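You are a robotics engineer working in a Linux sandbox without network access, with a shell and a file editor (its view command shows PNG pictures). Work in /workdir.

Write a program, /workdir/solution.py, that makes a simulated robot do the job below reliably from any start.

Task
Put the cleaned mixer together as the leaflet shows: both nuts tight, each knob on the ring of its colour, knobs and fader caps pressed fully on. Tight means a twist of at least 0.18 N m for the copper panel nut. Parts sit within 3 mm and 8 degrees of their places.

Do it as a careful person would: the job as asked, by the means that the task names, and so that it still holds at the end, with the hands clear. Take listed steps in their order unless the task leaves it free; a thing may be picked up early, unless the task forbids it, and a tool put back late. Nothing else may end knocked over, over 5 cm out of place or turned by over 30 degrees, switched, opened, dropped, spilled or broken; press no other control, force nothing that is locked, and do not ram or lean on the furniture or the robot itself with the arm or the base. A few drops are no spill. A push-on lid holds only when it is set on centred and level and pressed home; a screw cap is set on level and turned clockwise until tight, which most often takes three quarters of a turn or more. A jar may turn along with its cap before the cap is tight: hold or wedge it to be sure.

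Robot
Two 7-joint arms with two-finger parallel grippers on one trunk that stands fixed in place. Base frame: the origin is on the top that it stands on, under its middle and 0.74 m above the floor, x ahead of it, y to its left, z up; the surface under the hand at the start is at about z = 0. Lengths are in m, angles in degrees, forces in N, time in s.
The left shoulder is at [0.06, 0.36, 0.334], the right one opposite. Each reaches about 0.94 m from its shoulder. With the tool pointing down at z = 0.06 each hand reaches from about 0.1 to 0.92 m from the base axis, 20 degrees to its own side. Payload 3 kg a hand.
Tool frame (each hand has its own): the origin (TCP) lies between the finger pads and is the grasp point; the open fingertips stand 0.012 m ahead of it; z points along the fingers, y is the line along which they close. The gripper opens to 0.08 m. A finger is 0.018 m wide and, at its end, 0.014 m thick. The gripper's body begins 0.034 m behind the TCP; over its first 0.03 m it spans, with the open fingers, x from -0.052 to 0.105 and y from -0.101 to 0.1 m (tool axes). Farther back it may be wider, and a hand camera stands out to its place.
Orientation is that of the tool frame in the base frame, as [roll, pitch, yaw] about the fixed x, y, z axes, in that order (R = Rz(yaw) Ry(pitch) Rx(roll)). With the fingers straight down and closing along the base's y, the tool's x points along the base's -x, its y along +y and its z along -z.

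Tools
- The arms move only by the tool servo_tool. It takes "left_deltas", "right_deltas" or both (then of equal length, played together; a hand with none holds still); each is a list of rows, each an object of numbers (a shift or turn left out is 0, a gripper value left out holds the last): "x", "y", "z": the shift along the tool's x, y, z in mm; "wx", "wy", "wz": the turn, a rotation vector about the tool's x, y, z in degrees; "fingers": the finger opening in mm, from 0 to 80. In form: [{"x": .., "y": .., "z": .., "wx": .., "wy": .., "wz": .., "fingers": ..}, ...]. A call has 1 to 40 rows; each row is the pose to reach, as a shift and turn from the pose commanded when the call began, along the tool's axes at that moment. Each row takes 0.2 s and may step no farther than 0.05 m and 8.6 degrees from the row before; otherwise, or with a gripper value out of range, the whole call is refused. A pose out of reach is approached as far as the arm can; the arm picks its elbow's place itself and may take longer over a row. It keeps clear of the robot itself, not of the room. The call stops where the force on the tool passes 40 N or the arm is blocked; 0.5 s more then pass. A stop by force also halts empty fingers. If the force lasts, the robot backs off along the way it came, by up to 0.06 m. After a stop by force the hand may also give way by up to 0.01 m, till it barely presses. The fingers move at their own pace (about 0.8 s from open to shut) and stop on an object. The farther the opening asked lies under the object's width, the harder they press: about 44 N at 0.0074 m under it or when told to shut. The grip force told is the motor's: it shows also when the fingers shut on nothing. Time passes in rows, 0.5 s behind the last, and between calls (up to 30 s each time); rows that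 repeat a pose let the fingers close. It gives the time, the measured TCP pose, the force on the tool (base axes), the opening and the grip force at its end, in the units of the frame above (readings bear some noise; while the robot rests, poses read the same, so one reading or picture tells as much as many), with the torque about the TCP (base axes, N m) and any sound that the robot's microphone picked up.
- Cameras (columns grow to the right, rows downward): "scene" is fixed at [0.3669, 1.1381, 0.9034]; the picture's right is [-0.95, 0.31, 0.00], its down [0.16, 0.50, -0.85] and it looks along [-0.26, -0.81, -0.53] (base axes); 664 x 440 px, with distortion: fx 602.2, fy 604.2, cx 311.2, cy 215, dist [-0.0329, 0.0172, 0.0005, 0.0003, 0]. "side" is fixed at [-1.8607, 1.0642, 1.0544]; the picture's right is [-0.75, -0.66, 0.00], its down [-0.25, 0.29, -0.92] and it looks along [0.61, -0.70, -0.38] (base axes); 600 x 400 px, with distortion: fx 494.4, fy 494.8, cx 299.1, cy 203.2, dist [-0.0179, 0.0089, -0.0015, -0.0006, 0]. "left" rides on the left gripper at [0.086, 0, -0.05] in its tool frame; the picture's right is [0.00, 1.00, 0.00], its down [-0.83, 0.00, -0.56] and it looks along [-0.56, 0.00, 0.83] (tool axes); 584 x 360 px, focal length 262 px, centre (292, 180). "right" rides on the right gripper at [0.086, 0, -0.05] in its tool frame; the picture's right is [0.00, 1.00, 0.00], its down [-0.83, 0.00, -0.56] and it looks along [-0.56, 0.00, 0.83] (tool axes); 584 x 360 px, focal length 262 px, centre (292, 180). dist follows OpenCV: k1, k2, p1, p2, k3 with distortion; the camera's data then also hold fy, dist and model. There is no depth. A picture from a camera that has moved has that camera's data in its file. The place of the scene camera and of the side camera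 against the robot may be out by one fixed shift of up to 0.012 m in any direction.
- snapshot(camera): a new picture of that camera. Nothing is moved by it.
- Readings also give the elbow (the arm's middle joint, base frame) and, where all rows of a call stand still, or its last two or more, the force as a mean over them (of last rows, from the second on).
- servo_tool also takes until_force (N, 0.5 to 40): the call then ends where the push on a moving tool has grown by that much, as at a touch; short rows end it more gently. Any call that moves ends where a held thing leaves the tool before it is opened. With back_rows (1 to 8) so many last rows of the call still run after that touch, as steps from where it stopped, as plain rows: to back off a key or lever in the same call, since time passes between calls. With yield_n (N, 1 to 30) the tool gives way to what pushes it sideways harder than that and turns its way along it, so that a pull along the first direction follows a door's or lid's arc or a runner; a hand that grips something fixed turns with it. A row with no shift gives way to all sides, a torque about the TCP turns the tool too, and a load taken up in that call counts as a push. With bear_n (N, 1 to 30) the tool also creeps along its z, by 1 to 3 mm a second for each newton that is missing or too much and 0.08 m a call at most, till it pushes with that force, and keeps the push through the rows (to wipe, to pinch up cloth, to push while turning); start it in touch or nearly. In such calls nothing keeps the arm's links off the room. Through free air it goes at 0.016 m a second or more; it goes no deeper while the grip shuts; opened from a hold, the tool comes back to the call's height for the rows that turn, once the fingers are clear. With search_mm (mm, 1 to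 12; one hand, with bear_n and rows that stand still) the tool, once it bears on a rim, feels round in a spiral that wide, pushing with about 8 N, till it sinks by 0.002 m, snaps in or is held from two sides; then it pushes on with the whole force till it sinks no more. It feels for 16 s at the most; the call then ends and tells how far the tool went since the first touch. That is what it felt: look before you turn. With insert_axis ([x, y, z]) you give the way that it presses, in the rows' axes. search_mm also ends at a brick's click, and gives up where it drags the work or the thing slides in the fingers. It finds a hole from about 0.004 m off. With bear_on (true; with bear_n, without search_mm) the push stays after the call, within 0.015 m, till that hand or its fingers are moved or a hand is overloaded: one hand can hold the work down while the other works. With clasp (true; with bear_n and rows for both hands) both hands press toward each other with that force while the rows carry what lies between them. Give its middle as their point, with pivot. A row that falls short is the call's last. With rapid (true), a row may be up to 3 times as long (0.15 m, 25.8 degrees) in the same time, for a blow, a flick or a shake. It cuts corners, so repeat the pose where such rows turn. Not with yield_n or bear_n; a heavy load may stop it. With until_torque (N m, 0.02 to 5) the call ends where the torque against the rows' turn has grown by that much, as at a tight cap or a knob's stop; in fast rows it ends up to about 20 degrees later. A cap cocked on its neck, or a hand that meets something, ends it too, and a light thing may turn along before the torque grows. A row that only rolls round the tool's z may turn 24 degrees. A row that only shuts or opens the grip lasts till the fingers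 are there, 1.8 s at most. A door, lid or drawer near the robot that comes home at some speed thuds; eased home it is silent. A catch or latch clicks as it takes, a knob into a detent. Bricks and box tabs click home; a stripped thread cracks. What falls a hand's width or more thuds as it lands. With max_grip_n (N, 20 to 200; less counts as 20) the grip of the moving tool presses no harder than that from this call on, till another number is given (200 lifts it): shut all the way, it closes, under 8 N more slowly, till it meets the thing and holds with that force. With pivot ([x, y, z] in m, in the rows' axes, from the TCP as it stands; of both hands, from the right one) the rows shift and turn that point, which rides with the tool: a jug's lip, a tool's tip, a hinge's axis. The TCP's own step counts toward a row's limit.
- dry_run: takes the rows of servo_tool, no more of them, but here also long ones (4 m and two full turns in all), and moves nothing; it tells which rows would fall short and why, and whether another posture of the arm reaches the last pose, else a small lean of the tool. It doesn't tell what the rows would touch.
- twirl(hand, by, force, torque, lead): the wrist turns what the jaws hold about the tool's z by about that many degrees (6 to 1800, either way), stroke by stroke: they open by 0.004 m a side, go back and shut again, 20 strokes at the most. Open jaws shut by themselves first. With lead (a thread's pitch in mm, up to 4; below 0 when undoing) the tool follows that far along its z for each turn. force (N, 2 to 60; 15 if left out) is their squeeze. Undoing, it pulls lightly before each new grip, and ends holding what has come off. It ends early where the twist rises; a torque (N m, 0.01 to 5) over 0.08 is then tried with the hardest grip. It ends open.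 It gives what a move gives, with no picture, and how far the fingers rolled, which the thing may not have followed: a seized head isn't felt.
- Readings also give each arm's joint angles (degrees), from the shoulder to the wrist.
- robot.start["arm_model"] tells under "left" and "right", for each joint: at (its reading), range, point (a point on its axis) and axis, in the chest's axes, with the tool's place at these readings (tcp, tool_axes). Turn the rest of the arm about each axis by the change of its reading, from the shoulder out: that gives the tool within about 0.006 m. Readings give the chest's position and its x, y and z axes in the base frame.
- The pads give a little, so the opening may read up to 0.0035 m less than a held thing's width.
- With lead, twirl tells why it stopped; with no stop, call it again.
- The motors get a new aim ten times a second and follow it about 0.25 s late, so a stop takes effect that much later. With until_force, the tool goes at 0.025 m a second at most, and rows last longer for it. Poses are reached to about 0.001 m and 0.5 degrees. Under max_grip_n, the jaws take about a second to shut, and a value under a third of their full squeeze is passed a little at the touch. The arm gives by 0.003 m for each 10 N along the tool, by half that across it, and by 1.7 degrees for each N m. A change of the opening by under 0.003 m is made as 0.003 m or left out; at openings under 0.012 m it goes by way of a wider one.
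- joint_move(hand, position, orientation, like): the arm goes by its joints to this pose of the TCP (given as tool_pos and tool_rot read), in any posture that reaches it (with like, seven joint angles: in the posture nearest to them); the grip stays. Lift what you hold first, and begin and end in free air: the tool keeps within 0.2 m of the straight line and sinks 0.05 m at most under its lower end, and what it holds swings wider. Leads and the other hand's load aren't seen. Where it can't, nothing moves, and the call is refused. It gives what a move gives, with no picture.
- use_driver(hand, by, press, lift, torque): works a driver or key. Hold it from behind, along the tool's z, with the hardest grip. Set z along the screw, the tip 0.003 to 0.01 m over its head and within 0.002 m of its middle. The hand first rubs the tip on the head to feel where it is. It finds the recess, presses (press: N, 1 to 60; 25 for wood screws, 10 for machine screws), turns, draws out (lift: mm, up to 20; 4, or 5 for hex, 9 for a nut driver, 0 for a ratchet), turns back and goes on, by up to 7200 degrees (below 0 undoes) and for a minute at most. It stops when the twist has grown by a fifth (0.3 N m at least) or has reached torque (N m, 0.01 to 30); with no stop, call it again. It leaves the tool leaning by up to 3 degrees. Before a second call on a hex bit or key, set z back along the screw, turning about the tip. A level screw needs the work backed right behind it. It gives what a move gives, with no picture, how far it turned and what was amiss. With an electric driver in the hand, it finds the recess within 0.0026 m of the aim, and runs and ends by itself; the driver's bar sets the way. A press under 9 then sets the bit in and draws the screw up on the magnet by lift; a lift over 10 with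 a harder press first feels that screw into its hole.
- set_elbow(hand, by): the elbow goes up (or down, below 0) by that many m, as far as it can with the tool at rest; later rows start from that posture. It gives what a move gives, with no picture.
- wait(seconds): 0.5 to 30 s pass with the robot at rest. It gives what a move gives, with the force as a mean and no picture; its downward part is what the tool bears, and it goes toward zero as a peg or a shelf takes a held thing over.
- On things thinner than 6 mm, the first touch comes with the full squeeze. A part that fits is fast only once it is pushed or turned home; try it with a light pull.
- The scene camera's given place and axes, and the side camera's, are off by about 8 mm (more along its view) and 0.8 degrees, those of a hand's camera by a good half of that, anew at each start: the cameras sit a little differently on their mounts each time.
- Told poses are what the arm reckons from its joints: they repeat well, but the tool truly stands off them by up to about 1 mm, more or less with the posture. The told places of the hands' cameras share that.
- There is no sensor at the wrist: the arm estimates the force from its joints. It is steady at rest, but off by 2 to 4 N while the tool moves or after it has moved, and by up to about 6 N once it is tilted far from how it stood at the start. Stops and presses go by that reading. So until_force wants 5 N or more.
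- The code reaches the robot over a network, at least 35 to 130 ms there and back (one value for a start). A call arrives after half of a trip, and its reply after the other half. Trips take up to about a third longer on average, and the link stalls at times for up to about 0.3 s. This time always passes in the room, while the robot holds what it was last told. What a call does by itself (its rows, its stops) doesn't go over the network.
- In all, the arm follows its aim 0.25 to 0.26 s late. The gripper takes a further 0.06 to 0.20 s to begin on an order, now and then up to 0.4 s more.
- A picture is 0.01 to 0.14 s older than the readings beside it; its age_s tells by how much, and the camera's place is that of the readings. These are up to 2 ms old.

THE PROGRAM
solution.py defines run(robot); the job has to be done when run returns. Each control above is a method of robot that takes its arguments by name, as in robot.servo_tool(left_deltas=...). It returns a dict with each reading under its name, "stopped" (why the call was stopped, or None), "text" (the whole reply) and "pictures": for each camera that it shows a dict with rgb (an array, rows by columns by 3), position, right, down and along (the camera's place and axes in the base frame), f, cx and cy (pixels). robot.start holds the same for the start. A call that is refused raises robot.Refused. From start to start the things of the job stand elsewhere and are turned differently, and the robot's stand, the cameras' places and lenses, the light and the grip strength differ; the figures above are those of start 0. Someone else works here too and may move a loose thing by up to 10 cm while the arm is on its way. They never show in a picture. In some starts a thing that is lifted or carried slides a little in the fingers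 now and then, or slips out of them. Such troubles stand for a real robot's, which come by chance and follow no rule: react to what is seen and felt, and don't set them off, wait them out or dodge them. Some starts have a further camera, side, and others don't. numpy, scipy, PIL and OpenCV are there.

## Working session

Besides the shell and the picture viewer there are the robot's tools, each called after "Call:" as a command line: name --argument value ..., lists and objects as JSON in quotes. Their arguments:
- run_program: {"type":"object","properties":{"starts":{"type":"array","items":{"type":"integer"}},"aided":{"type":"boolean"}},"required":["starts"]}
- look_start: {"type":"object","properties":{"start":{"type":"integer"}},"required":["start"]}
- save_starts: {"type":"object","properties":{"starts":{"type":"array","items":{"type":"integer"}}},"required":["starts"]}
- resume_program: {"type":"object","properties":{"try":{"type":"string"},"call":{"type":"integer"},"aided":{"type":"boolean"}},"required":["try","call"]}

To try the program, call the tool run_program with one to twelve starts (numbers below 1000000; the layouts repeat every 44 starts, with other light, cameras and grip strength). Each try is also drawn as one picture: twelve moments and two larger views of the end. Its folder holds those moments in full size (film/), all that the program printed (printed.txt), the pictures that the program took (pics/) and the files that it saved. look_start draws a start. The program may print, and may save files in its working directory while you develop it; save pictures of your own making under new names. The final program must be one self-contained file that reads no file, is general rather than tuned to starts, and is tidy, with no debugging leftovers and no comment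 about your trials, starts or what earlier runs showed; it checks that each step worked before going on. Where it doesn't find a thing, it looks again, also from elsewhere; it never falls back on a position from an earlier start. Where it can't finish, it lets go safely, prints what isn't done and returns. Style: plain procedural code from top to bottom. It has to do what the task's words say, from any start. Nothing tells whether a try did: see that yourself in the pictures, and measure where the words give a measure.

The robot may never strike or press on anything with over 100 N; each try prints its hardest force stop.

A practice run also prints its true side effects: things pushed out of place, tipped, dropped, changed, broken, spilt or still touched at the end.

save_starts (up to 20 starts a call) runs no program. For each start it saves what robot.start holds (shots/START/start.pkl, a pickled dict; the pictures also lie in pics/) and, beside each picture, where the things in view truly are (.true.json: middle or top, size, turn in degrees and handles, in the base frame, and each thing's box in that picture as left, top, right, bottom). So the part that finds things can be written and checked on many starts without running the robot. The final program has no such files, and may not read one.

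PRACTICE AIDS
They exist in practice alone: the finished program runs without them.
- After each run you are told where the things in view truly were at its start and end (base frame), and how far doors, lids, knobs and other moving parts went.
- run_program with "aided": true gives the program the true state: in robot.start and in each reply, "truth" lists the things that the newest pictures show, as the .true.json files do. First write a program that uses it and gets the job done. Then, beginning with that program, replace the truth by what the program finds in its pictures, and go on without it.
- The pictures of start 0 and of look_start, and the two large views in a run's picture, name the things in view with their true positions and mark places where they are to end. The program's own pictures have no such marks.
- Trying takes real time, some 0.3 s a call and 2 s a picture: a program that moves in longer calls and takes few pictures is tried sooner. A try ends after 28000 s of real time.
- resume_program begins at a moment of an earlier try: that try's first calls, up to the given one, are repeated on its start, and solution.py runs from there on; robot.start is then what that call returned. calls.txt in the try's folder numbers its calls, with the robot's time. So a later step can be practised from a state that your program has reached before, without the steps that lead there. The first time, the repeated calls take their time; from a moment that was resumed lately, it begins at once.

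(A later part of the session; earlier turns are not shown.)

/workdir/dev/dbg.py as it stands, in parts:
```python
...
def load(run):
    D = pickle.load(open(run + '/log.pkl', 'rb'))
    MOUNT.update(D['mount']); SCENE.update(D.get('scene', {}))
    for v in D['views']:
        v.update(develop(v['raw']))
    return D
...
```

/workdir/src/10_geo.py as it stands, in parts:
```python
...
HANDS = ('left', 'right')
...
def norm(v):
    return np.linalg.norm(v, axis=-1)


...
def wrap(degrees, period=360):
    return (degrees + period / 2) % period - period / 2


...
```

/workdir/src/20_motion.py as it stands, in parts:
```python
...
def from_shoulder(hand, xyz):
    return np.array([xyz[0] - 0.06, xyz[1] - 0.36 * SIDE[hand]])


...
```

```bash
cd /workdir && cat dev/dbg.py dev/build.sh dev/lib.py dev/m1.py dev/m2.py
```

```text
import pickle, time, base64, zlib, traceback
np.set_printoptions(precision=2, suppress=True, linewidth=200)
LOG = []
OUT = []
DBG = {'calls': 0, 'truth': None}
class Proxy:
    def __init__(self, robot):
        self._r = robot; self.start = robot.start; self.Refused = robot.Refused
    def __getattr__(self, name):
        f = getattr(self._r, name)
        def g(**kw):
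            DBG['calls'] += 1
            try:
                r = f(**kw)
            except self.Refused as e:
                note('  REFUSED', name, str(e)[:300]); raise
            if r.get('truth'): DBG['truth'] = r['truth']
            if name not in ('snapshot', 'servo_tool', 'dry_run'):
                NOW.update(r); h = kw.get('hand', 'left')
                note('  ' + name, {k: (np.round(v, 3).tolist() if k in ('position', 'orientation', 'like') else v) for k, v in kw.items() if k not in ('orientation', 'like')}, 'stopped:', r['stopped'], 'pos', np.array(r[h + '_tool_pos']) * 1000, 'F', r[h + '_ft_force'], 'M', r[h + '_moment'], 'w', r[h + '_gripper_width'], 'q', r[h + '_joint angles'], extra_text(r))
            return r
        return g
def begin(robot):
    OUT[:] = [open('notes.txt', 'w')]
    NOW.update(robot.start)
    MOUNT.update(left=np.eye(4), right=np.eye(4))
    DBG['truth'] = DBG['truth0'] = robot.start.get('truth')
    return Proxy(robot)
TAG = ['']
def note(*a):
    if OUT:
        print('[%6.1f #%d]' % (NOW.get('clock', 0), DBG['calls']), *a, file=OUT[0], flush=True)
    else:
        print(*a)
def extra_text(reply):
    return ' | '.join([l for l in reply['text'].split('\n') if l.split(':')[0] not in KNOWN and 'joints allow' not in l and 'stops so far' not in l and 'mean force' not in l and l != reply['stopped']])[:500]
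def trace(rows, options, reply):
    if reply['stopped'] or options or DBG.get('verbose'):
        h = list(rows)[0]
        note('  servo', list(rows), len(rows[h]), options, 'stopped:', short(reply['stopped']), 'pos', np.array(reply[h + '_tool_pos']) * 1000, 'F', reply[h + '_ft_force'], 'M', reply[h + '_moment'], 'w', reply[h + '_gripper_width'], reply[h + '_gripper_force'])
    if extra_text(reply): note('   text:', extra_text(reply))
KNOWN = {'head pan, tilt', 'clock', 'chest position', 'chest axes', 'truth'} | {h + k for h in ('left', 'right') for k in ('_tool_pos', '_tool_rot', '_ft_force', '_moment', '_gripper_width', '_gripper_force', '_joint angles', '_elbow')}
def record(view, pic):
    d = {k: v for k, v in view.items() if k not in ('rgb', 'light')}
    d.update(raw=np.asarray(pic['rgb']), tag=TAG[0], clock=NOW.get('clock'), mount=MOUNT.get(view['hand']), truth=DBG['truth'], q=NOW[view['hand'] + '_joint angles'], call=DBG['calls'])
    view['id'] = d['id'] = len(LOG)
    LOG.append(d)
def dump(**extra):
    pickle.dump(dict(views=LOG, mount=dict(MOUNT), scene=SCENE, **extra), open('log.pkl', 'wb'))
def checkpoint(name):
    note('CHECKPOINT', name)
    pickle.dump(dict(mount=dict(MOUNT), scene=SCENE, calls=DBG['calls'], now={k: v for k, v in NOW.items() if k not in ('pictures', 'text')}, truth0=DBG['truth0']), open('cp_%s.pkl' % name, 'wb'))
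def restore(blob):
    d = pickle.loads(zlib.decompress(base64.b64decode(blob)))
    MOUNT.update(d['mount']); SCENE.update(d['scene']); DBG['calls'] = d['calls']; DBG['truth0'] = d['truth0']
    for k, v in d['now'].items(): NOW.setdefault(k, v)
def show(T):
    return '(%.1f %.1f %.1f | yaw %.1f tilt %.1f)' % (*(T[:3, 3] * 1000), yaw_of(T), tilt_of(T))
def truth_near(name, xyz):
    ts = [t for t in DBG['truth'] or [] if name in t['name']]
    if not ts: return None
    t = min(ts, key=lambda t: norm(np.array(t['centre']) - xyz))
    return t['centre'], t['yaw'], t['tilt']
def load(run):
    D = pickle.load(open(run + '/log.pkl', 'rb'))
    MOUNT.update(D['mount']); SCENE.update(D.get('scene', {}))
    for v in D['views']:
        v.update(develop(v['raw']))
    return D
def short(s):
    return s and s.split('; the commanded')[0].replace('the force on the tool changed by as much as was asked', 'touch').replace('stopped in ', '')
#!/bin/bash
# build.sh main.py [checkpoint.pkl] : development build
cd /workdir; cat src/*.py dev/dbg.py > solution.py
if [ -n "$2" ]; then python3 -c "
import sys,zlib,base64,pickle
b=open('$2','rb').read(); print('STATE =',repr(base64.b64encode(zlib.compress(b)).decode())); print('call',pickle.loads(b)['calls'],file=sys.stderr)" >> solution.py; else echo "STATE = None" >> solution.py; fi
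cat "$1" >> solution.py; python3 -c "import ast;ast.parse(open('solution.py').read())"
import glob
for _f in sorted(glob.glob('/workdir/src/*.py')) + ['/workdir/dev/dbg.py']:
    exec(compile(open(_f).read(), _f, 'exec'))
def save(f, im): cv2.imwrite(f, np.ascontiguousarray(np.clip(im, 0, 255).astype(np.uint8)[..., ::-1]))
def tile(ims, cols):
    H = max(i.shape[0] for i in ims); W = max(i.shape[1] for i in ims)
    M = np.zeros(((len(ims) + cols - 1) // cols * H, cols * W, 3), np.uint8)
    for k, i in enumerate(ims): M[k // cols * H:k // cols * H + i.shape[0], k % cols * W:k % cols * W + i.shape[1]] = np.clip(i, 0, 255)
    return M
def overlay(view, model, T, sc=2, finder=None):
    im = cv2.resize(np.clip(view['rgb'], 0, 255).astype(np.uint8), None, fx=sc, fy=sc, interpolation=cv2.INTER_CUBIC)
    hits = (finder or find_edges)(view, model, T, 2)
    if len(hits[0]):
        r = misses(view, hits, T)
        for p, ok, e in zip(project(view, apply(T, hits[0])), hits[3], r):
            cv2.circle(im, tuple(np.round((p + 0.5) * sc - 0.5).astype(int).tolist()), 1, (255, 255, 0) if ok and abs(e) < 1 else (255, 0, 255), -1)
    return im
def old_views(run, tag, hand):
    out = []
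    for l in pickle.load(open(run + '/log.pkl', 'rb')):
        if l['tag'] == tag and l['h'] == hand:
            pic = l['pic']
            axes = Rotation.from_matrix(np.array([pic['right'], pic['down'], pic['along']]).T).as_matrix()
            out.append({'hand': hand, 'rgb': cv2.GaussianBlur(np.asarray(pic['rgb'], np.float32), (0, 0), 0.6), 'told': pose(pic['position'], axes), 'f': pic['f'], 'centre': np.array([pic['cx'], pic['cy']]) - 0.5, 'tool': pose(l['pos'], turn('xyz', l['rot'])), 'opening': l['w']})
    return out
def grip(robot, hand, width, **options):
    servo(robot, {hand: [{'fingers': float(width / MM)}] * 2}, **options)

def settle(robot, hand, T):
    r = move(robot, {hand: T})
    if not r and np.greater(gap(tool(hand), T), (0.35 * MM, 0.25)).any():
        r = move(robot, {hand: T})
    return r

def calib_views(robot, hand, panel):
    views = []
    b = bearing(hand, panel[:3, 3])
    for yaw, pitch in ((0, 15), (-60, 5), (-120, 25), (55, 10)):
        r = move(robot, {hand: viewpoint(panel[:3, 3], 0.21, b + SIDE[hand] * yaw, pitch)})
        if r: note('calib move', r)
        views.append(look(robot, hand))
    return views

def measure_case(robot, hand, case):
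    views = []
    for dy in (-0.04, 0.04):
        move(robot, {hand: case @ downward((0.0, dy, 0.12), 0, 8)}, fingers=0.08)
        views.append(look(robot, hand))
    T, share = max((fit(views, CASE, case @ pose((0, dy, 0)), (20, 20, 1, 0.1, 0.1, 10)) for dy in (-0.01, 0, 0.01)), key=lambda r: r[1])
    note('case', hand, show(T), share, [show(fit([v], CASE, T, LYING)[0]) for v in views])
    return T

def put_card(robot, hand, card, seat):
    TAG[0] = 'card'
    hold = downward((WHITE_X * MM, 0, 15 * MM), 0)
    for attempt in range(4):
        r = move(robot, {hand: card @ raised(hold, 0.06)}, fingers=0.05)
        v = look(robot, hand)
        T, share = fit([v], CARD, card, FREE)
        note('card', r, show(T), share, truth_near('card', card[:3, 3]))
        if share > 0.85:
            card = T; break
        move(robot, {hand: viewpoint(card[:3, 3], 0.25, yaw_of(card), 25)})
        v = look(robot, hand)
        card = min([T for T, sh in [fit([v], CARD, T, FREE) for T, s in match(v, CARD, BOARD_Z + PCB, 3)] if sh > 0.85], key=lambda T: gap(T, card)[0])
    move(robot, {hand: card @ raised(hold, 0.05)}, fingers=0.03)
    move(robot, {hand: card @ hold}, step=0.005, until_force=8)
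    grip(robot, hand, 0)
    note('gripped', opening(hand), NOW[hand + '_gripper_force'], NOW[hand + '_ft_force'])
    held = inv(tool(hand)) @ card
    move(robot, {hand: [raised(tool(hand), 0.02), raised(tool(hand), 0.08)]}, step=0.02)
    move(robot, {hand: raised(seat, 0.06) @ inv(held)}, step=0.03)
    TAG[0] = 'card held'
    v = look(robot, hand)
    T, share = fit([v], CARD, tool(hand) @ held, (3, 3, 3, 3, 3, 3), (5, 3, 2))
    note('in hand', six_of(inv(tool(hand) @ held) @ T) * [1000, 1000, 1000, 57.3, 57.3, 57.3], share, show(T), truth_near('card', T[:3, 3]), NOW[hand + '_ft_force'])
    held = inv(tool(hand)) @ T
    settle(robot, hand, raised(seat, 0.012) @ inv(held))
    note('above', show(tool(hand) @ held), 'seat', show(seat))
    r = move(robot, {hand: raised(seat, -0.003) @ inv(held)}, step=0.001, until_force=7)
    note('down', show(tool(hand) @ held))
    grip(robot, hand, 0.03)
    move(robot, {hand: raised(tool(hand), 0.06)}, step=0.02)
    TAG[0] = 'card seated'
    T, share = fit([look(robot, hand)], CARD, seat, FREE)
    note('seated', show(T), share, truth_near('card', T[:3, 3]))

def put_panel(robot, hand, panel, seat):
    TAG[0] = 'panel'
    hold = downward((0, 0.0925, 0.024), 0)
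    views = []
    for h in (0.10, 0.05):
        r = move(robot, {hand: panel @ pose((0, -0.5 * h, 0)) @ raised(hold, h)}, fingers=0.08)
        views.append(look(robot, hand))
        panel, share = fit(views, PANEL, panel, FREE)
        note('panel', r, show(panel), share, truth_near('panel', panel[:3, 3]))
    settle(robot, hand, panel @ raised(hold, 0.03))
    grip(robot, hand, 0.03)
    move(robot, {hand: panel @ hold}, step=0.005, until_force=8)
    grip(robot, hand, 0)
    note('gripped', opening(hand), NOW[hand + '_gripper_force'], NOW[hand + '_ft_force'])
    checkpoint('panelgrip')
    held = inv(tool(hand)) @ panel
    TAG[0] = 'panel held'
    for h in (0.0, 0.01, 0.02, 0.03):
        move(robot, {hand: raised(tool(hand), h)}, step=0.005)
        T, share = fit([look(robot, hand)], PANEL, tool(hand) @ held, (3, 3, 3, 5, 5, 3), (8, 5, 3, 2))
        note('in hand', six_of(inv(tool(hand) @ held) @ T) * [1000, 1000, 1000, 57.3, 57.3, 57.3], share, show(T), truth_near('panel', T[:3, 3]), NOW[hand + '_ft_force'], NOW[hand + '_moment'])
        held = inv(tool(hand)) @ T
    if share < 0.5 or tilt_of(T) > 15: return
    move(robot, {hand: pose((T[0, 3], T[1, 3], seat[2, 3] + 0.03), seat[:3, :3]) @ inv(held)}, step=0.01)
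    move(robot, {hand: raised(seat, 0.03) @ inv(held)}, step=0.02)
    T, share = fit([look(robot, hand)], PANEL, tool(hand) @ held, (3, 3, 3, 5, 5, 3), (8, 5, 3, 2))
    note('in hand', six_of(inv(tool(hand) @ held) @ T) * [1000, 1000, 1000, 57.3, 57.3, 57.3], share, show(T), truth_near('panel', T[:3, 3]), NOW[hand + '_ft_force'], NOW[hand + '_moment'])
    held = inv(tool(hand)) @ T
    settle(robot, hand, raised(seat, 0.02) @ inv(held))
    look(robot, hand)
    r = move(robot, {hand: raised(seat, -0.003) @ inv(held)}, step=0.001, until_force=7)
    note('down', r, show(tool(hand) @ held), 'seat', show(seat))
    look(robot, hand)
    grip(robot, hand, 0.03)
    move(robot, {hand: raised(tool(hand), 0.06)}, step=0.02)
    move(robot, {hand: viewpoint(seat[:3, 3], 0.2, 0, 20)}, fingers=0.08)
    TAG[0] = 'panel seated'
    T, share = fit([look(robot, hand)], PANEL, seat, FREE)
    note('seated', show(T), share, truth_near('panel', T[:3, 3]))
    SCENE['panel'] = T

def main(robot):
    move(robot, {h: [pose((-0.08, 0, 0.03)) @ tool(h), park_pose(h) if h == 'right' else viewpoint((0.38, 0.1, 0), 0.36, 0, 34)] for h in HANDS})
    TAG[0] = 'find'
    v = look(robot, 'left')
    panel, s = match(v, PANEL, 0.0265)[0]
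    case, s2 = match(v, CASE, BOARD_Z + RAIL_Z)[0]
    if abs(yaw_of(case)) > 90: case = case @ pose(rot=turn('z', 180))
    note('panel', show(panel), s, 'case', show(case), s2)
    TAG[0] = 'calib'
    panel = calibrate(calib_views(robot, 'left', panel), panel)
    TAG[0] = 'case'
    SCENE['case', 'left'] = measure_case(robot, 'left', case)
    move(robot, {'left': [raised(tool('left'), 0.05), park_pose('left')], 'right': viewpoint((0.4, -0.3, 0), 0.36, 0, 34)})
    TAG[0] = 'find'
    v = look(robot, 'right')
    cards = [fit([v], CARD, T, FREE) for T, s in match(v, CARD, BOARD_Z + PCB, 3)]
    note('cards', [(show(T), s) for T, s in cards])
    TAG[0] = 'calib'
    calibrate(calib_views(robot, 'right', panel), panel)
    TAG[0] = 'case'
    case = SCENE['case', 'right'] = measure_case(robot, 'right', case)
    checkpoint('cards')
    for (card, _), y in zip(sorted(cards, key=lambda c: -c[0][1, 3]), (55, 0, -55)):
        put_card(robot, 'right', card, case @ pose((0, y * MM, PCB)))
    move(robot, {'right': [raised(tool('right'), 0.05), park_pose('right')], 'left': downward((0.4, 0.35, 0.2), 0)})
    SCENE['panel'] = panel
    checkpoint('panel')
    put_panel(robot, 'left', panel, SCENE['case', 'left'] @ pose((0, 0, RIM_Z - RAIL_Z + PLATE)))
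    checkpoint('nuts')

def probe(robot):
    move(robot, {h: [pose((-0.08, 0, 0.03)) @ tool(h), park_pose(h)] for h in HANDS})
    for name, p in (('A', (0.182, -0.33, 0.014)), ('B', (0.17, -0.25, 0.014)), ('C', (0.22, -0.36, 0.014))):
        for hand in ('right', 'left'):
            move(robot, {hand: downward((0.42, 0.2 * SIDE[hand] if hand == 'right' else -0.05, 0.2), 0)})
            for pitch in (-20, 0, 20, 40):
                row = ''
                for yaw in range(-180, 180, 30):
                    T = downward(p, bearing('right', p) + yaw, pitch)
                    r = robot.dry_run(**{hand + '_deltas': rows_for(hand, path(hand, [T @ pose((0, 0, -0.1)), T], 0.08))})
                    t = r['text']
                    row += '  OK' if 'every row' in t else ' alt' if 'another posture of the arm reaches' in t else '   .'
                note(name, hand.ljust(5), '%3d' % pitch, row)
            move(robot, {hand: park_pose(hand)})
    TAG[0] = 'shape'
    move(robot, {'left': pose((0.42, 0.16, 0.30), turn('x', -50) @ downward((0, 0, 0), 90, 0)[:3, :3])})
    for yaw in (0, 90, 180):
        move(robot, {'right': downward((0.42, -0.13, 0.25), yaw)}, fingers=0.03)
        move(robot, {'left': viewpoint((0.42, -0.13, 0.29), 0.33, -90, -50)})
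        look(robot, 'left')
    move(robot, {'right': park_pose('right'), 'left': downward((0.5, 0.35, 0.25), 0)})
    move(robot, {'left': downward((0.66, 0.42, 0.12), 90)}, fingers=0.03)
    for pitch, roll in ((0, 0), (45, 0), (55, 0), (65, 0), (-20, 0), (-30, 0), (-40, 0), (0, 25), (0, 40)):
        R = turn('z', 90) @ turn('y', pitch) @ turn('x', roll) @ DOWN
        move(robot, {'left': [raised(tool('left'), 0.03), pose((0.66, 0.42, 0.09), R)]})
        move(robot, {'left': pose((0.66, 0.42, 0.0), R)}, step=0.003, until_force=7)
        note('contact', pitch, roll, show(tool('left')))
    move(robot, {'left': raised(tool('left'), 0.1)})
    DBG['verbose'] = True
    grip(robot, 'left', 0); robot.wait(seconds=1); grip(robot, 'left', 0.02); grip(robot, 'left', 0, max_grip_n=200); robot.wait(seconds=1)
    note(NOW['left_gripper_force'])

def run(robot):
    robot = begin(robot)
    try:
        probe(robot) if abs(NOW['right_tool_pos'][0] - 0.5901) < 0.001 else main(robot)
    except Exception:
        note(traceback.format_exc()); print(traceback.format_exc())
    finally:
        dump()
def grip(robot, hand, width, **options):
    servo(robot, {hand: [{'fingers': float(width / MM)}] * 2}, **options)

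def settle(robot, hand, T):
    r = move(robot, {hand: T})
    if not r and np.greater(gap(tool(hand), T), (0.35 * MM, 0.25)).any():
        r = move(robot, {hand: T})
    return r

def probe(robot):
    move(robot, {h: [pose((-0.08, 0, 0.03)) @ tool(h), park_pose(h)] for h in HANDS})
    for name, p in (('A', (0.182, -0.33, 0.014)), ('B', (0.17, -0.25, 0.014)), ('C', (0.22, -0.36, 0.014))):
        for hand in ('right', 'left'):
            move(robot, {hand: downward((0.42, 0.2 * SIDE[hand] if hand == 'right' else -0.05, 0.2), 0)})
            for pitch in (-20, 0, 20, 40):
                row = ''
                for yaw in range(-180, 180, 30):
                    T = downward(p, bearing('right', p) + yaw, pitch)
                    r = robot.dry_run(**{hand + '_deltas': rows_for(hand, [T @ pose((0, 0, -0.12)), T])})
                    t = r['text']
                    row += '  OK' if 'every row' in t else ' alt' if 'another posture of the arm reaches' in t else ' lea' if 'tool turned by' in t else '   .'
                    if yaw in (-180, 0) and name == 'A' and pitch in (-20, 40): note(extra_text(r))
                note(name, hand.ljust(5), '%3d' % pitch, row)
            move(robot, {hand: park_pose(hand)})
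    TAG[0] = 'shape'
    move(robot, {'left': pose((0.42, 0.16, 0.30), turn('x', -50) @ downward((0, 0, 0), 90, 0)[:3, :3])})
    for yaw in (0, 90, 180):
        move(robot, {'right': downward((0.42, -0.13, 0.25), yaw)}, fingers=0.03)
        move(robot, {'left': viewpoint((0.42, -0.13, 0.29), 0.33, -90, -50)})
        look(robot, 'left')
    move(robot, {'right': park_pose('right'), 'left': downward((0.5, 0.35, 0.25), 0)})
    move(robot, {'left': downward((0.66, 0.42, 0.12), 90)}, fingers=0.03)
    for pitch, roll in ((0, 0), (45, 0), (55, 0), (65, 0), (-20, 0), (-30, 0), (-40, 0), (0, 25), (0, 40)):
        R = turn('z', 90) @ turn('y', pitch) @ turn('x', roll) @ DOWN
        move(robot, {'left': [raised(tool('left'), 0.03), pose((0.66, 0.42, 0.09), R)]})
        move(robot, {'left': pose((0.66, 0.42, 0.0), R)}, step=0.003, until_force=7)
        note('contact', pitch, roll, show(tool('left')))
    move(robot, {'left': raised(tool('left'), 0.1)})
    DBG['verbose'] = True
    grip(robot, 'left', 0); robot.wait(seconds=1); grip(robot, 'left', 0.02); grip(robot, 'left', 0, max_grip_n=200); robot.wait(seconds=1)
    note(NOW['left_gripper_force'])


def pick(robot, hand, xyz, yaw, lift, width):
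    T = downward((xyz[0], xyz[1], xyz[2]), yaw)
    r = move(robot, {hand: [downward((0.33, xyz[1] * 0.5, 0.16), 0), raised(T, 0.06)]}, fingers=width)
    look(robot, hand)
    move(robot, {hand: T}, step=0.005, until_force=8)
    grip(robot, hand, 0)
    note('picked', r, opening(hand), NOW[hand + '_gripper_force'], show(tool(hand)))
    move(robot, {hand: raised(T, 0.09)}, step=0.03)

def mech(robot):
    P = SCENE['panel']; hand = 'left'
    DBG['verbose'] = False
    TAG[0] = 'nut'
    pick(robot, hand, (0.242, -0.01, 0.012 + 0.015), -60, 0, 0.04)
    G = P @ downward((0.066, 0.091, 0.015), 0)
    move(robot, {hand: raised(G, 0.04)}); look(robot, hand)
    settle(robot, hand, raised(G, 0.012)); look(robot, hand)
    move(robot, {hand: raised(G, -0.002)}, step=0.001, until_force=6)
    note('rest', show(tool(hand)), 'goal', show(G)); look(robot, hand)
    servo(robot, {hand: [{}] * 3}, bear_n=5, search_mm=3); note(show(tool(hand)))
    checkpoint('nutset')
    robot.twirl(hand=hand, by=90, lead=1, torque=0.25); note(show(tool(hand))); look(robot, hand)
    for k in range(3):
        r = robot.twirl(hand=hand, by=400, lead=1, torque=0.25); note(show(tool(hand)), truth_near('nut', G[:3, 3])); look(robot, hand)
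        if 'twist' in extra_text(r) or r['stopped']: break
    move(robot, {hand: raised(tool(hand), 0.06)}, step=0.02); look(robot, hand)
    note(truth_near('nut', G[:3, 3]))
    checkpoint('knobs')
    for xyz, y, off in (((0.276, -0.154), 0, 0), ((0.259, -0.071), 0.055, 0.0015)):
        TAG[0] = 'knob'
        pick(robot, hand, (*xyz, 0.012 + 0.018), -60, 0, 0.035)
        G = P @ downward((0.038 + off, y, 0.018), 0)
        move(robot, {hand: raised(G, 0.04)}); look(robot, hand)
        settle(robot, hand, raised(G, 0.018)); look(robot, hand)
        move(robot, {hand: raised(G, -0.002)}, step=0.001, until_force=6)
        note('rest', show(tool(hand)), 'goal', show(G)); look(robot, hand)
        for n in (8, 15, 22, 30):
            servo(robot, {hand: [{}] * 5}, bear_n=n, **({'search_mm': 3} if off else {})); note(n, show(tool(hand)))
        look(robot, hand)
        grip(robot, hand, 0.026)
        move(robot, {hand: raised(tool(hand), 0.06)}, step=0.02); look(robot, hand)
        note(truth_near('knob', G[:3, 3]))
    TAG[0] = 'cap'
    pick(robot, hand, (0.269, -0.302, 0.012 + 0.016), -76, 0, 0.04)
    G = P @ downward((-0.04, 0, 0.016), 0)
    move(robot, {hand: raised(G, 0.04)}); look(robot, hand)
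    settle(robot, hand, raised(G, 0.018)); look(robot, hand)
    move(robot, {hand: raised(G, -0.002)}, step=0.001, until_force=6)
    note('rest', show(tool(hand)), 'goal', show(G)); look(robot, hand)
    for n in (8, 15, 22, 30):
        servo(robot, {hand: [{}] * 5}, bear_n=n); note(n, show(tool(hand)))
    grip(robot, hand, 0.026)
    move(robot, {hand: raised(tool(hand), 0.06)}, step=0.02); look(robot, hand)
    note(truth_near('cap', G[:3, 3]))

def run(robot):
    robot = begin(robot)
    try:
        if NOW['clock'] > 1:
            restore(STATE); mech(robot)
        else:
            probe(robot)
    except Exception:
        note(traceback.format_exc()); print(traceback.format_exc()[-300:])
    finally:
        dump()
```

View /workdir/start0/pics/000_scene.png

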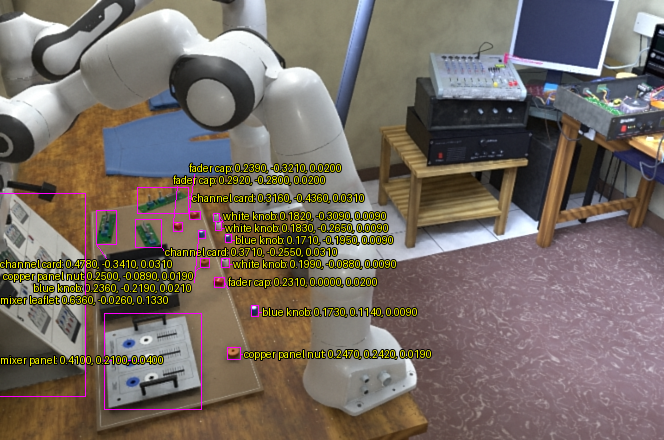

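```bash
cd /workdir && cat dev/kin.py dev/a15.py dev/a16.py dev/mont.py summ.py; ls shots/0 shots/0/pics runs/009_start3; cat shots/0/pics/000_scene.true.json | head -c 2500; nproc; free -g
```

```text
exec(open('/workdir/dev/lib.py').read())
START=pickle.load(open('/workdir/shots/0/start.pkl','rb'))
AM={h:{k:np.array(v,float) for k,v in START['arm_model'][h].items()} for h in HANDS}
CH=np.array([0,0,0.334])
def rod(a,t):
    K=np.array([[0,-a[2],a[1]],[a[2],0,-a[0]],[-a[1],a[0],0]])
    return np.eye(3)+np.sin(t)*K+(1-np.cos(t))*K@K
def fk(h,q):
    m=AM[h]; R=np.eye(3); t=CH.copy(); P=[];A=[]
    for i in range(7):
        p=R@m['point'][i]+t; a=R@unit(m['axis'][i]); P.append(p);A.append(a)
        Q=rod(a,np.radians(q[i]-m['at'][i])); R=Q@R; t=Q@(t-p)+p
    return pose(R@m['tcp']+t,R@Rotation.from_matrix(m['tool_axes'].T).as_matrix()),np.array(P),np.array(A)
def ik(h,T,q,n=40):
    q=np.array(q,float); lo,hi=AM[h]['range'].T
    for _ in range(n):
        X,P,A=fk(h,q)
        e=np.r_[T[:3,3]-X[:3,3],0.3*Rotation.from_matrix(T[:3,:3]@X[:3,:3].T).as_rotvec()]
        if norm(e)<3e-4: return q
        J=np.vstack([np.cross(A,X[:3,3]-P).T,0.3*A.T])
        d=np.degrees(J.T@np.linalg.solve(J@J.T+1e-4*np.eye(6),e))
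        q=np.clip(q+d*min(1,25/abs(d).max()),lo,hi)
    return None
def seg(a,b,r,n=5): return [np.r_[a+(b-a)*s,r] for s in np.linspace(0,1,n)]
def spheres(h,q):
    X,P,A=fk(h,q); sh=P[0]; base=sh*[1,1,0]; s=1 if h=='right' else -1
    f=A[4]*s; z=X[:3,2]
    low=seg(base+[-0.08,0,0.02],base+[0,0,0.02],0.075,3)+seg(base+[0,0,0.08],sh,0.062,7)+seg(sh-0.075*A[1],sh+0.075*A[1],0.06,4)+seg(sh,P[2],0.065,7)
    mid=seg(P[3]-0.06*A[3],P[3]+0.06*A[3],0.06,3)+seg(P[4]-0.36*f,P[4]-0.2*f,0.06,4)
    end=seg(P[4]-0.15*f,P[4],0.06,4)+seg(P[4]-0.07*A[5],P[4]+0.07*A[5],0.055,3)+seg(P[6]-0.137*z,P[6]-0.025*z,0.05,4)
    hand=[np.r_[apply(X,np.array(p[:3])*MM),p[3]*MM] for p in [(0,y,-62,32) for y in (-72,-36,0,36,72)]+[(82,y,-58,26) for y in (-20,20)]+[(50,0,-70,25),(-28,0,-65,26),(0,30,-5,15),(0,-30,-5,15)]]
    return np.array(low),np.array(mid),np.array(end+hand)
def dist(a,b): return (norm(a[:,None,:3]-b[None,:,:3])-a[:,None,3]-b[None,:,3]).min()
def margins(h,q,other):
    low,mid,end=spheres(h,q); lo,hi=AM[h]['range'].T
    return min(dist(low,end),dist(np.vstack([mid,end]),other)), np.minimum(q-lo,hi-q).min(), (np.vstack([mid,end[:11]])[:,2]-np.vstack([mid,end[:11]])[:,3]).min()
exec(open('dev/lib.py').read())
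import sys
KIND={'copper panel nut':'nut','blue knob':'blue','white knob':'white','fader cap':'cap'}
def draw(v,part,sc=2):
    u=project(v,part['pose'][:3,3]); im=cv2.resize(cv2.getRectSubPix(v['raw'],(64,64),tuple(u.tolist())),None,fx=sc,fy=sc,interpolation=cv2.INTER_CUBIC)
    sk=SKIN[part['kind']]; P=apply(part['pose'],sk[:,:3]); q=((project(v,P)-u+32)*sc).astype(np.int32)
    cv2.polylines(im,[cv2.convexHull(q)],True,(0,255,0),1)
    m=(sk[:,7]>0)&(((eye(v)[:3,3]-P)*(sk[:,3:6]@part['pose'][:3,:3].T)).sum(1)>0)
    if m.any(): cv2.polylines(im,[cv2.convexHull(q[m])],True,(255,255,0),1)
    return im
if __name__=='__main__':
  ims=[]
  for s in (17,8,2,15,10,6):
    D=load(f'runs/005_start{s}')
    P=[t for t in D['truth'] if t['name']=='mixer panel'][0]['centre']
    SCENE.update(case=pose((P[0]+0.005,P[1]-0.26,0.03)),panel=None)
    H=relief()
    sur=[v for v in D['views'] if v['tag'] in('find','survey')]
    done=[]
    for v in D['views']:
        if not isinstance(v['tag'],tuple) or v['tag'][1] in done: continue
        t=v['tag'][1]; done.append(t); c=np.array(t['centre'])
        close=[w for w in D['views'] if w['tag']==v['tag']]
        out=[]
        for vs in (sur,sur+close[:1],sur+close[1:]):
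            part={'kind':KIND[t['name']],'pose':pose(c+[0.003,-0.002,0.003])}
            t0=time.time(); fit_part(part,vs,H)
            ag=agreement(vs[-1],part)
            out.append('%s tilt %3.0f yaw %4.0f ag %s'%(np.round((part['pose'][:3,3]-c)*1000,1),tilt_of(part['pose']),wrap(yaw_of(part['pose'])-t['yaw']-90,180),None if ag is None else round(ag,2)))
            if vs is not sur: ims.append(draw(vs[-1],part))
        print(s,part['kind'].ljust(5),'%3d'%t['tilt'],' | '.join(out),'%.1fs'%(time.time()-t0))
  save('pics/m.png',tile(ims,10))
exec(open('dev/a15.py').read().split("if __name__")[0])
for s in (17,8,2,15,10,6):
    D=load(f'runs/005_start{s}')
    P=[t for t in D['truth'] if t['name']=='mixer panel'][0]['centre']
    SCENE.update(case=pose((P[0]+0.005,P[1]-0.26,0.03)),panel={'kind':'panel','pose':pose((P[0],P[1],0.026))},cards=[{'kind':'card','pose':pose((*t['centre'][:2],0.0136),turn('z',t['yaw']+90))} for t in D['truth'] if t['name']=='channel card'])
    H=relief(0.008)
    for v in [v for v in D['views'] if v['tag'] in('find','survey')]:
        out=[];t0=time.time()
        for name,kind in KIND.items():
            tr=[np.array(t['centre']) for t in D['truth'] if t['name']==name]
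            S=[(sc,p) for sc,p in spots(v,kind,0.015) if ground(H,p)<0.013 and p[0]<0.5]
            for c in tr:
                m=[sc for sc,p in S if norm((p-c)[:2])<0.015]
                if m: out.append('%s %.2f'%(kind[0],m[0]))
                elif visible(v,c+np.array([[0,0,0],[0.015,0,0],[-0.015,0,0],[0,0.015,0],[0,-0.015,0]])).all(): out.append('MISS %s %s'%(kind,c))
            out+=['FALSE %s %.2f %s'%(kind[0],sc,p[:2]) for sc,p in S if min(norm((p-c)[:2]) for c in tr)>=0.015]
        print(s,v['hand'][0],', '.join(out))
print(time.time()-t0)
import sys,cv2,numpy as np
# usage: mont.py out cols scale rot files...
out,cols,sc,rot=sys.argv[1],int(sys.argv[2]),float(sys.argv[3]),int(sys.argv[4])
ims=[]
for f in sys.argv[5:]:
    crop=None
    if ':' in f: f,c=f.split(':'); crop=list(map(int,c.split(',')))
    im=cv2.imread(f)
    if crop: im=im[crop[1]:crop[3],crop[0]:crop[2]]
    if rot: im=im[::-1,::-1]
    im=cv2.resize(im,None,fx=sc,fy=sc,interpolation=cv2.INTER_CUBIC if sc>=1 else cv2.INTER_AREA)
    cv2.putText(im,f.split('/')[-1][:-4],(3,12),0,0.4,(0,255,255),1)
    ims.append(im)
H=max(i.shape[0] for i in ims);W=max(i.shape[1] for i in ims)
rows=(len(ims)+cols-1)//cols
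M=np.zeros((rows*H,cols*W,3),np.uint8)
for k,i in enumerate(ims): M[k//cols*H:k//cols*H+i.shape[0],k%cols*W:k%cols*W+i.shape[1]]=i
cv2.imwrite(out,M)
import json,pickle,glob,sys
for s in range(20):
    t=json.load(open(f'shots/{s}/pics/000_scene.true.json'))['things']
    d=pickle.load(open(f'shots/{s}/start.pkl','rb'))
    print(s,list(d['pictures']),d['left_tool_pos'],d['right_tool_pos'],d['chest position'], [ (round(p['f'],1)) for p in d['pictures'].values()], d['pictures']['scene']['position'])
    for n in ['channel card','mixer panel','mixer leaflet','copper panel nut','blue knob','white knob','fader cap']:
        print('   ',n,[(x['centre'],x['yaw'],x['tilt']) for x in t if x['name']==n])
    o=[x for x in t if x['name'] not in ['channel card','mixer panel','mixer leaflet','copper panel nut','blue knob','white knob','fader cap']]
    if o: print('   OTHER',o)
runs/009_start3:
calls.txt
cp_knobs.pkl
cp_nutset.pkl
film
film.png
log.pkl
notes.txt
pics
printed.txt
solution.py

shots/0:
pics
start.pkl

shots/0/pics:
000_left.json
000_left.png
000_left.true.json
000_right.json
000_right.png
000_right.true.json
000_scene.json
000_scene.png
000_scene.true.json
000_side.json
000_side.png
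000_side.true.json
{"time_s": 0.0, "things": [{"name": "channel card", "centre": [0.371, -0.255, 0.031], "size": [0.04, 0.144, 0.038], "yaw": 10.0, "tilt": 0, "foot_top_z": [0.012, 0.051], "box": [135, 219, 161, 247]}, {"name": "channel card", "centre": [0.478, -0.341, 0.031], "size": [0.04, 0.144, 0.038], "yaw": -8.0, "tilt": 0, "foot_top_z": [0.012, 0.051], "box": [96, 210, 116, 244]}, {"name": "channel card", "centre": [0.316, -0.436, 0.031], "size": [0.04, 0.144, 0.038], "yaw": -68.0, "tilt": 0, "foot_top_z": [0.012, 0.051], "box": [137, 187, 188, 213]}, {"name": "mixer panel", "centre": [0.41, 0.21, 0.04], "size": [0.21, 0.17, 0.031], "yaw": -90.0, "tilt": 0, "foot_top_z": [0.024, 0.055], "box": [104, 313, 201, 409]}, {"name": "copper panel nut", "centre": [0.247, 0.242, 0.019], "size": [0.024, 0.024, 0.014], "yaw": 68.0, "tilt": 0, "foot_top_z": [0.012, 0.026], "box": [227, 347, 240, 359]}, {"name": "copper panel nut", "centre": [0.25, -0.089, 0.019], "size": [0.024, 0.024, 0.014], "yaw": 50.0, "tilt": 0, "foot_top_z": [0.012, 0.026], "box": [200, 258, 209, 267]}, {"name": "blue knob", "centre": [0.171, -0.195, 0.009], "size": [0.017, 0.017, 0.018], "yaw": -130.0, "tilt": 0, "foot_top_z": [0.0, 0.018], "box": [225, 234, 231, 242]}, {"name": "white knob", "centre": [0.199, -0.088, 0.009], "size": [0.017, 0.017, 0.018], "yaw": 128.0, "tilt": 0, "foot_top_z": [0.0, 0.018], "box": [221, 258, 229, 267]}, {"name": "fader cap", "centre": [0.292, -0.28, 0.02], "size": [0.014, 0.022, 0.015], "yaw": 32.0, "tilt": 0, "foot_top_z": [0.012, 0.027], "box": [173, 222, 182, 231]}, {"name": "blue knob", "centre": [0.236, -0.219, 0.021], "size": [0.017, 0.017, 0.018], "yaw": 120.0, "tilt": 0, "foot_top_z": [0.012, 0.03], "box": [198, 230, 205, 238]}, {"name": "white knob", "centre":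 [0.183, -0.265, 0.009], "size": [0.017, 0.017, 0.018], "yaw": -79.0, "tilt": 0, "foot_top_z": [0.0, 0.018], "box": [215, 221, 221, 230]}, {"name": "fader cap", "centre": [0.239, -0.321, 0.02], "size": [0.014, 0.022, 0.015], "yaw": 111.0, "tilt": 0, "foot_top_z": [0.012, 0.027], "box": [189, 211, 200, 219]}, {"name": "blue knob", "centre": [0.173, 0.114, 0.009], "size": [0.017, 0.017, 0.018], "yaw": 98.0, "tilt": 0, "foot_top_z": [0.0, 0.018], "box": [251, 305, 258, 316]}, {"name": "white knob", "centre": [0.182, -0.309, 0.009], "size": [0.017, 0.017, 0.018], "yaw": -127.0, "tilt": 0, "foot_top_z": [0.0, 0.018], "box": [213, 213, 219, 221]}, {"name": "fader cap", "centre": [0.231, 0.0, 0.02], "size": [0.014, 2
               total        used        free      shared  buff/cache   available
Mem:               3           0           3           0           0           3
Swap:              0           0           0
```

```bash
cd /workdir && cat > dev/a17.py <<'E'
exec(open('dev/lib.py').read())
import json
def things(s):
    out=[]
    for f in glob.glob(f'shots/{s}/pics/*.true.json'):
        for t in json.load(open(f))['things']:
            if not any(t['name']==o['name'] and t['centre']==o['centre'] for o in out): out.append(t)
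    return out
KIND={'copper panel nut':'nut','blue knob':'blue','white knob':'white','fader cap':'cap'}
if __name__=='__main__':
  for s in range(20):
    T=things(s); P=[t for t in T if t['name'] in KIND]
    L=[t for t in T if 'leaflet' in t['name']][0]; pn=[t for t in T if 'panel'==t['name'][-5:]][0]
    row=[]
    for t in P:
        c=np.array(t['centre']); r=min(norm(from_shoulder(h,c)) for h in HANDS); d=min(norm((c-o['centre'])[:2]) for o in P if o is not t)
        if t['tilt'] or r<0.22 or d<0.04: row.append('%s(%d,%d,%d t%d r%d d%d)'%(KIND[t['name']][0],*(c*1000),t['tilt'],r*1000,d*1000))
    print(s,len(P),'case',np.round(np.array(pn['centre'][:2])+[0.005,-0.26],3),'L',L['centre'][:2],L['yaw'],'cards',[(int(t['centre'][0]*1000),int(t['centre'][1]*1000),int(wrap(t['yaw']+90))) for t in T if 'card' in t['name']]); print('     ',' '.join(row))
E
python3 dev/a17.py; nproc
```

```text
0 11 case [ 0.41 -0.05] L [0.636, -0.026] -90.0 cards [(371, -255, 100), (478, -341, 82), (316, -436, 22)]
      b(171,-195,9 t0 r198 d69) w(183,-265,9 t0 r155 d44) c(239,-321,20 t0 r183 d58) w(182,-309,9 t0 r132 d44)
1 11 case [0.41 0.  ] L [0.642, 0.013] -89.0 cards [(420, -170, 0), (475, -277, 168), (362, -390, 136)]
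      n(222,229,19 t0 r208 d43) w(180,239,9 t0 r170 d43) c(196,-193,12 t33 r215 d71) c(190,-15,7 t90 r368 d72) c(217,-357,20 t0 r157 d165)
2 11 case [0.41 0.  ] L [0.642, -0.051] -88.0 cards [(420, -170, 0), (352, -249, 179), (402, -408, -85)]
      c(252,-341,20 t0 r192 d64) b(219,231,21 t0 r204 d83) c(182,-330,7 t90 r125 d70) c(193,-116,11 t90 r277 d103)
3 11 case [0.41 0.  ] L [0.635, -0.034] -89.0 cards [(420, -170, 0), (398, -258, 175), (364, -375, 171)]
      n(181,219,7 t0 r185 d93) c(212,-276,20 t0 r173 d62) w(221,303,21 t0 r170 d93) c(269,-302,20 t0 r216 d62) c(195,-174,7 t90 r229 d68)
4 11 case [0.41 0.  ] L [0.646, -0.058] -89.0 cards [(440, -173, 6), (413, -257, 5), (470, -328, -177)]
      b(224,-237,21 t0 r205 d40) c(226,-277,20 t0 r185 d40)
5 11 case [0.41 0.  ] L [0.644, 0.09] -91.0 cards [(382, -165, 7), (381, -252, 175), (478, -390, -113)]
      b(189,-267,9 t0 r159 d51) c(255,-116,20 t0 r312 d39) b(244,-154,21 t0 r276 d39) w(240,-269,21 t0 r201 d51)
6 11 case [0.41 0.  ] L [0.645, -0.002] -88.0 cards [(415, -188, 21), (339, -386, 171), (509, -335, -73)]
      n(223,85,19 t0 r319 d39) n(216,343,19 t0 r156 d133) b(186,99,9 t0 r289 d39) w(172,-205,9 t0 r191 d54)
7 11 case [ 0.41 -0.1 ] L [0.641, -0.1] -90.0 cards [(420, -270, 0), (501, -468, -70), (364, -493, 142)]
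      b(240,-363,21 t0 r180 d92) w(166,-83,9 t0 r296 d33) w(191,-106,9 t0 r285 d33) c(221,-461,20 t0 r190 d51) w(173,-212,9 t0 r186 d61)
8 11 case [0.41 0.  ] L [0.647, 0.03] -89.0 cards [(458, -155, -173), (426, -234, 166), (423, -392, 7)]
      n(167,245,7 t0 r157 d121) b(170,-26,9 t180 r351 d59) c(193,-261,8 t0 r165 d74) w(240,-339,21 t0 r181 d91)
9 11 case [0.41 0.  ] L [0.64, 0.002] -92.0 cards [(420, -170, 0), (420, -245, -180), (442, -410, 94)]
      b(261,-308,21 t0 r207 d71) c(179,-265,8 t0 r152 d92) b(275,326,21 t0 r217 d147) c(260,-379,20 t0 r200 d71)
10 11 case [ 0.41 -0.1 ] L [0.649, -0.069] -90.0 cards [(420, -270, 0), (420, -345, -180), (356, -493, -128)]
      c(201,-92,14 t43 r302 d64) b(212,235,21 t0 r196 d140) w(215,-262,21 t0 r183 d98) c(232,-374,20 t0 r172 d66)
11 11 case [0.41 0.  ] L [0.644, 0.043] -88.0 cards [(382, -203, -147), (488, -305, 89), (373, -363, 14)]
      b(211,-304,21 t0 r161 d41) w(244,278,21 t0 r201 d79) b(199,-191,9 t0 r218 d42) c(197,-265,8 t0 r166 d41)
12 11 case [0.41 0.  ] L [0.639, -0.028] -92.0 cards [(420, -170, 0), (420, -245, -180), (470, -391, -124)]
      n(215,320,19 t0 r160 d61) n(224,259,19 t0 r192 d61) w(172,-13,9 t180 r364 d77) c(182,-233,8 t0 r176 d66)
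13 11 case [0.41 0.  ] L [0.65, -0.012] -90.0 cards [(420, -170, 0), (514, -317, -24), (324, -401, -78)]
      c(197,-196,7 t90 r213 d46) b(223,-234,21 t0 r206 d46) w(177,176,9 t0 r218 d52)
14 11 case [0.41 0.  ] L [0.639, -0.028] -91.0 cards [(420, -170, 0), (370, -236, 2), (394, -370, 129)]
      n(215,281,19 t0 r173 d115) b(169,-265,9 t180 r144 d58) c(253,-359,20 t0 r193 d126) c(180,-208,8 t0 r193 d58)
15 11 case [ 0.41 -0.1 ] L [0.646, -0.088] -90.0 cards [(420, -270, 0), (465, -496, 161), (513, -404, -9)]
      n(190,183,12 t90 r219 d52) w(169,-161,9 t0 r226 d37) c(193,-275,8 t0 r157 d35) c(227,-266,20 t0 r191 d35) b(201,-181,9 t0 r227 d37) c(242,-352,20 t0 r182 d87)
16 11 case [0.41 0.  ] L [0.643, 0.076] -91.0 cards [(420, -170, 0), (420, -245, -180), (435, -339, 178)]
      n(219,318,19 t0 r164 d135) c(235,-370,20 t0 r175 d81) c(216,-248,20 t0 r192 d60) c(188,-194,7 t90 r209 d60)
17 11 case [0.41 0.  ] L [0.645, 0.014] -90.0 cards [(420, -170, 0), (420, -245, -180), (370, -366, -36)]
      n(256,320,19 t0 r200 d42) n(200,111,11 t51 r285 d51) c(261,-369,20 t0 r201 d134) b(196,-251,8 t88 r174 d64) w(193,225,8 t88 r189 d113) w(173,-191,9 t0 r203 d46)
18 11 case [ 0.36 -0.05] L [0.588, -0.07] -91.0 cards [(370, -220, 0), (303, -341, -176), (340, -421, 169)]
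      c(192,-339,20 t0 r133 d58) c(195,-281,20 t0 r156 d58) b(137,154,9 t0 r219 d93)
19 11 case [0.41 0.  ] L [0.642, 0.017] -92.0 cards [(420, -170, 0), (413, -258, -170), (494, -338, 174)]
      n(213,299,19 t0 r164 d80) b(184,224,9 t0 r184 d80) c(187,-295,11 t90 r142 d130) w(185,132,8 t88 r260 d57)
2
```

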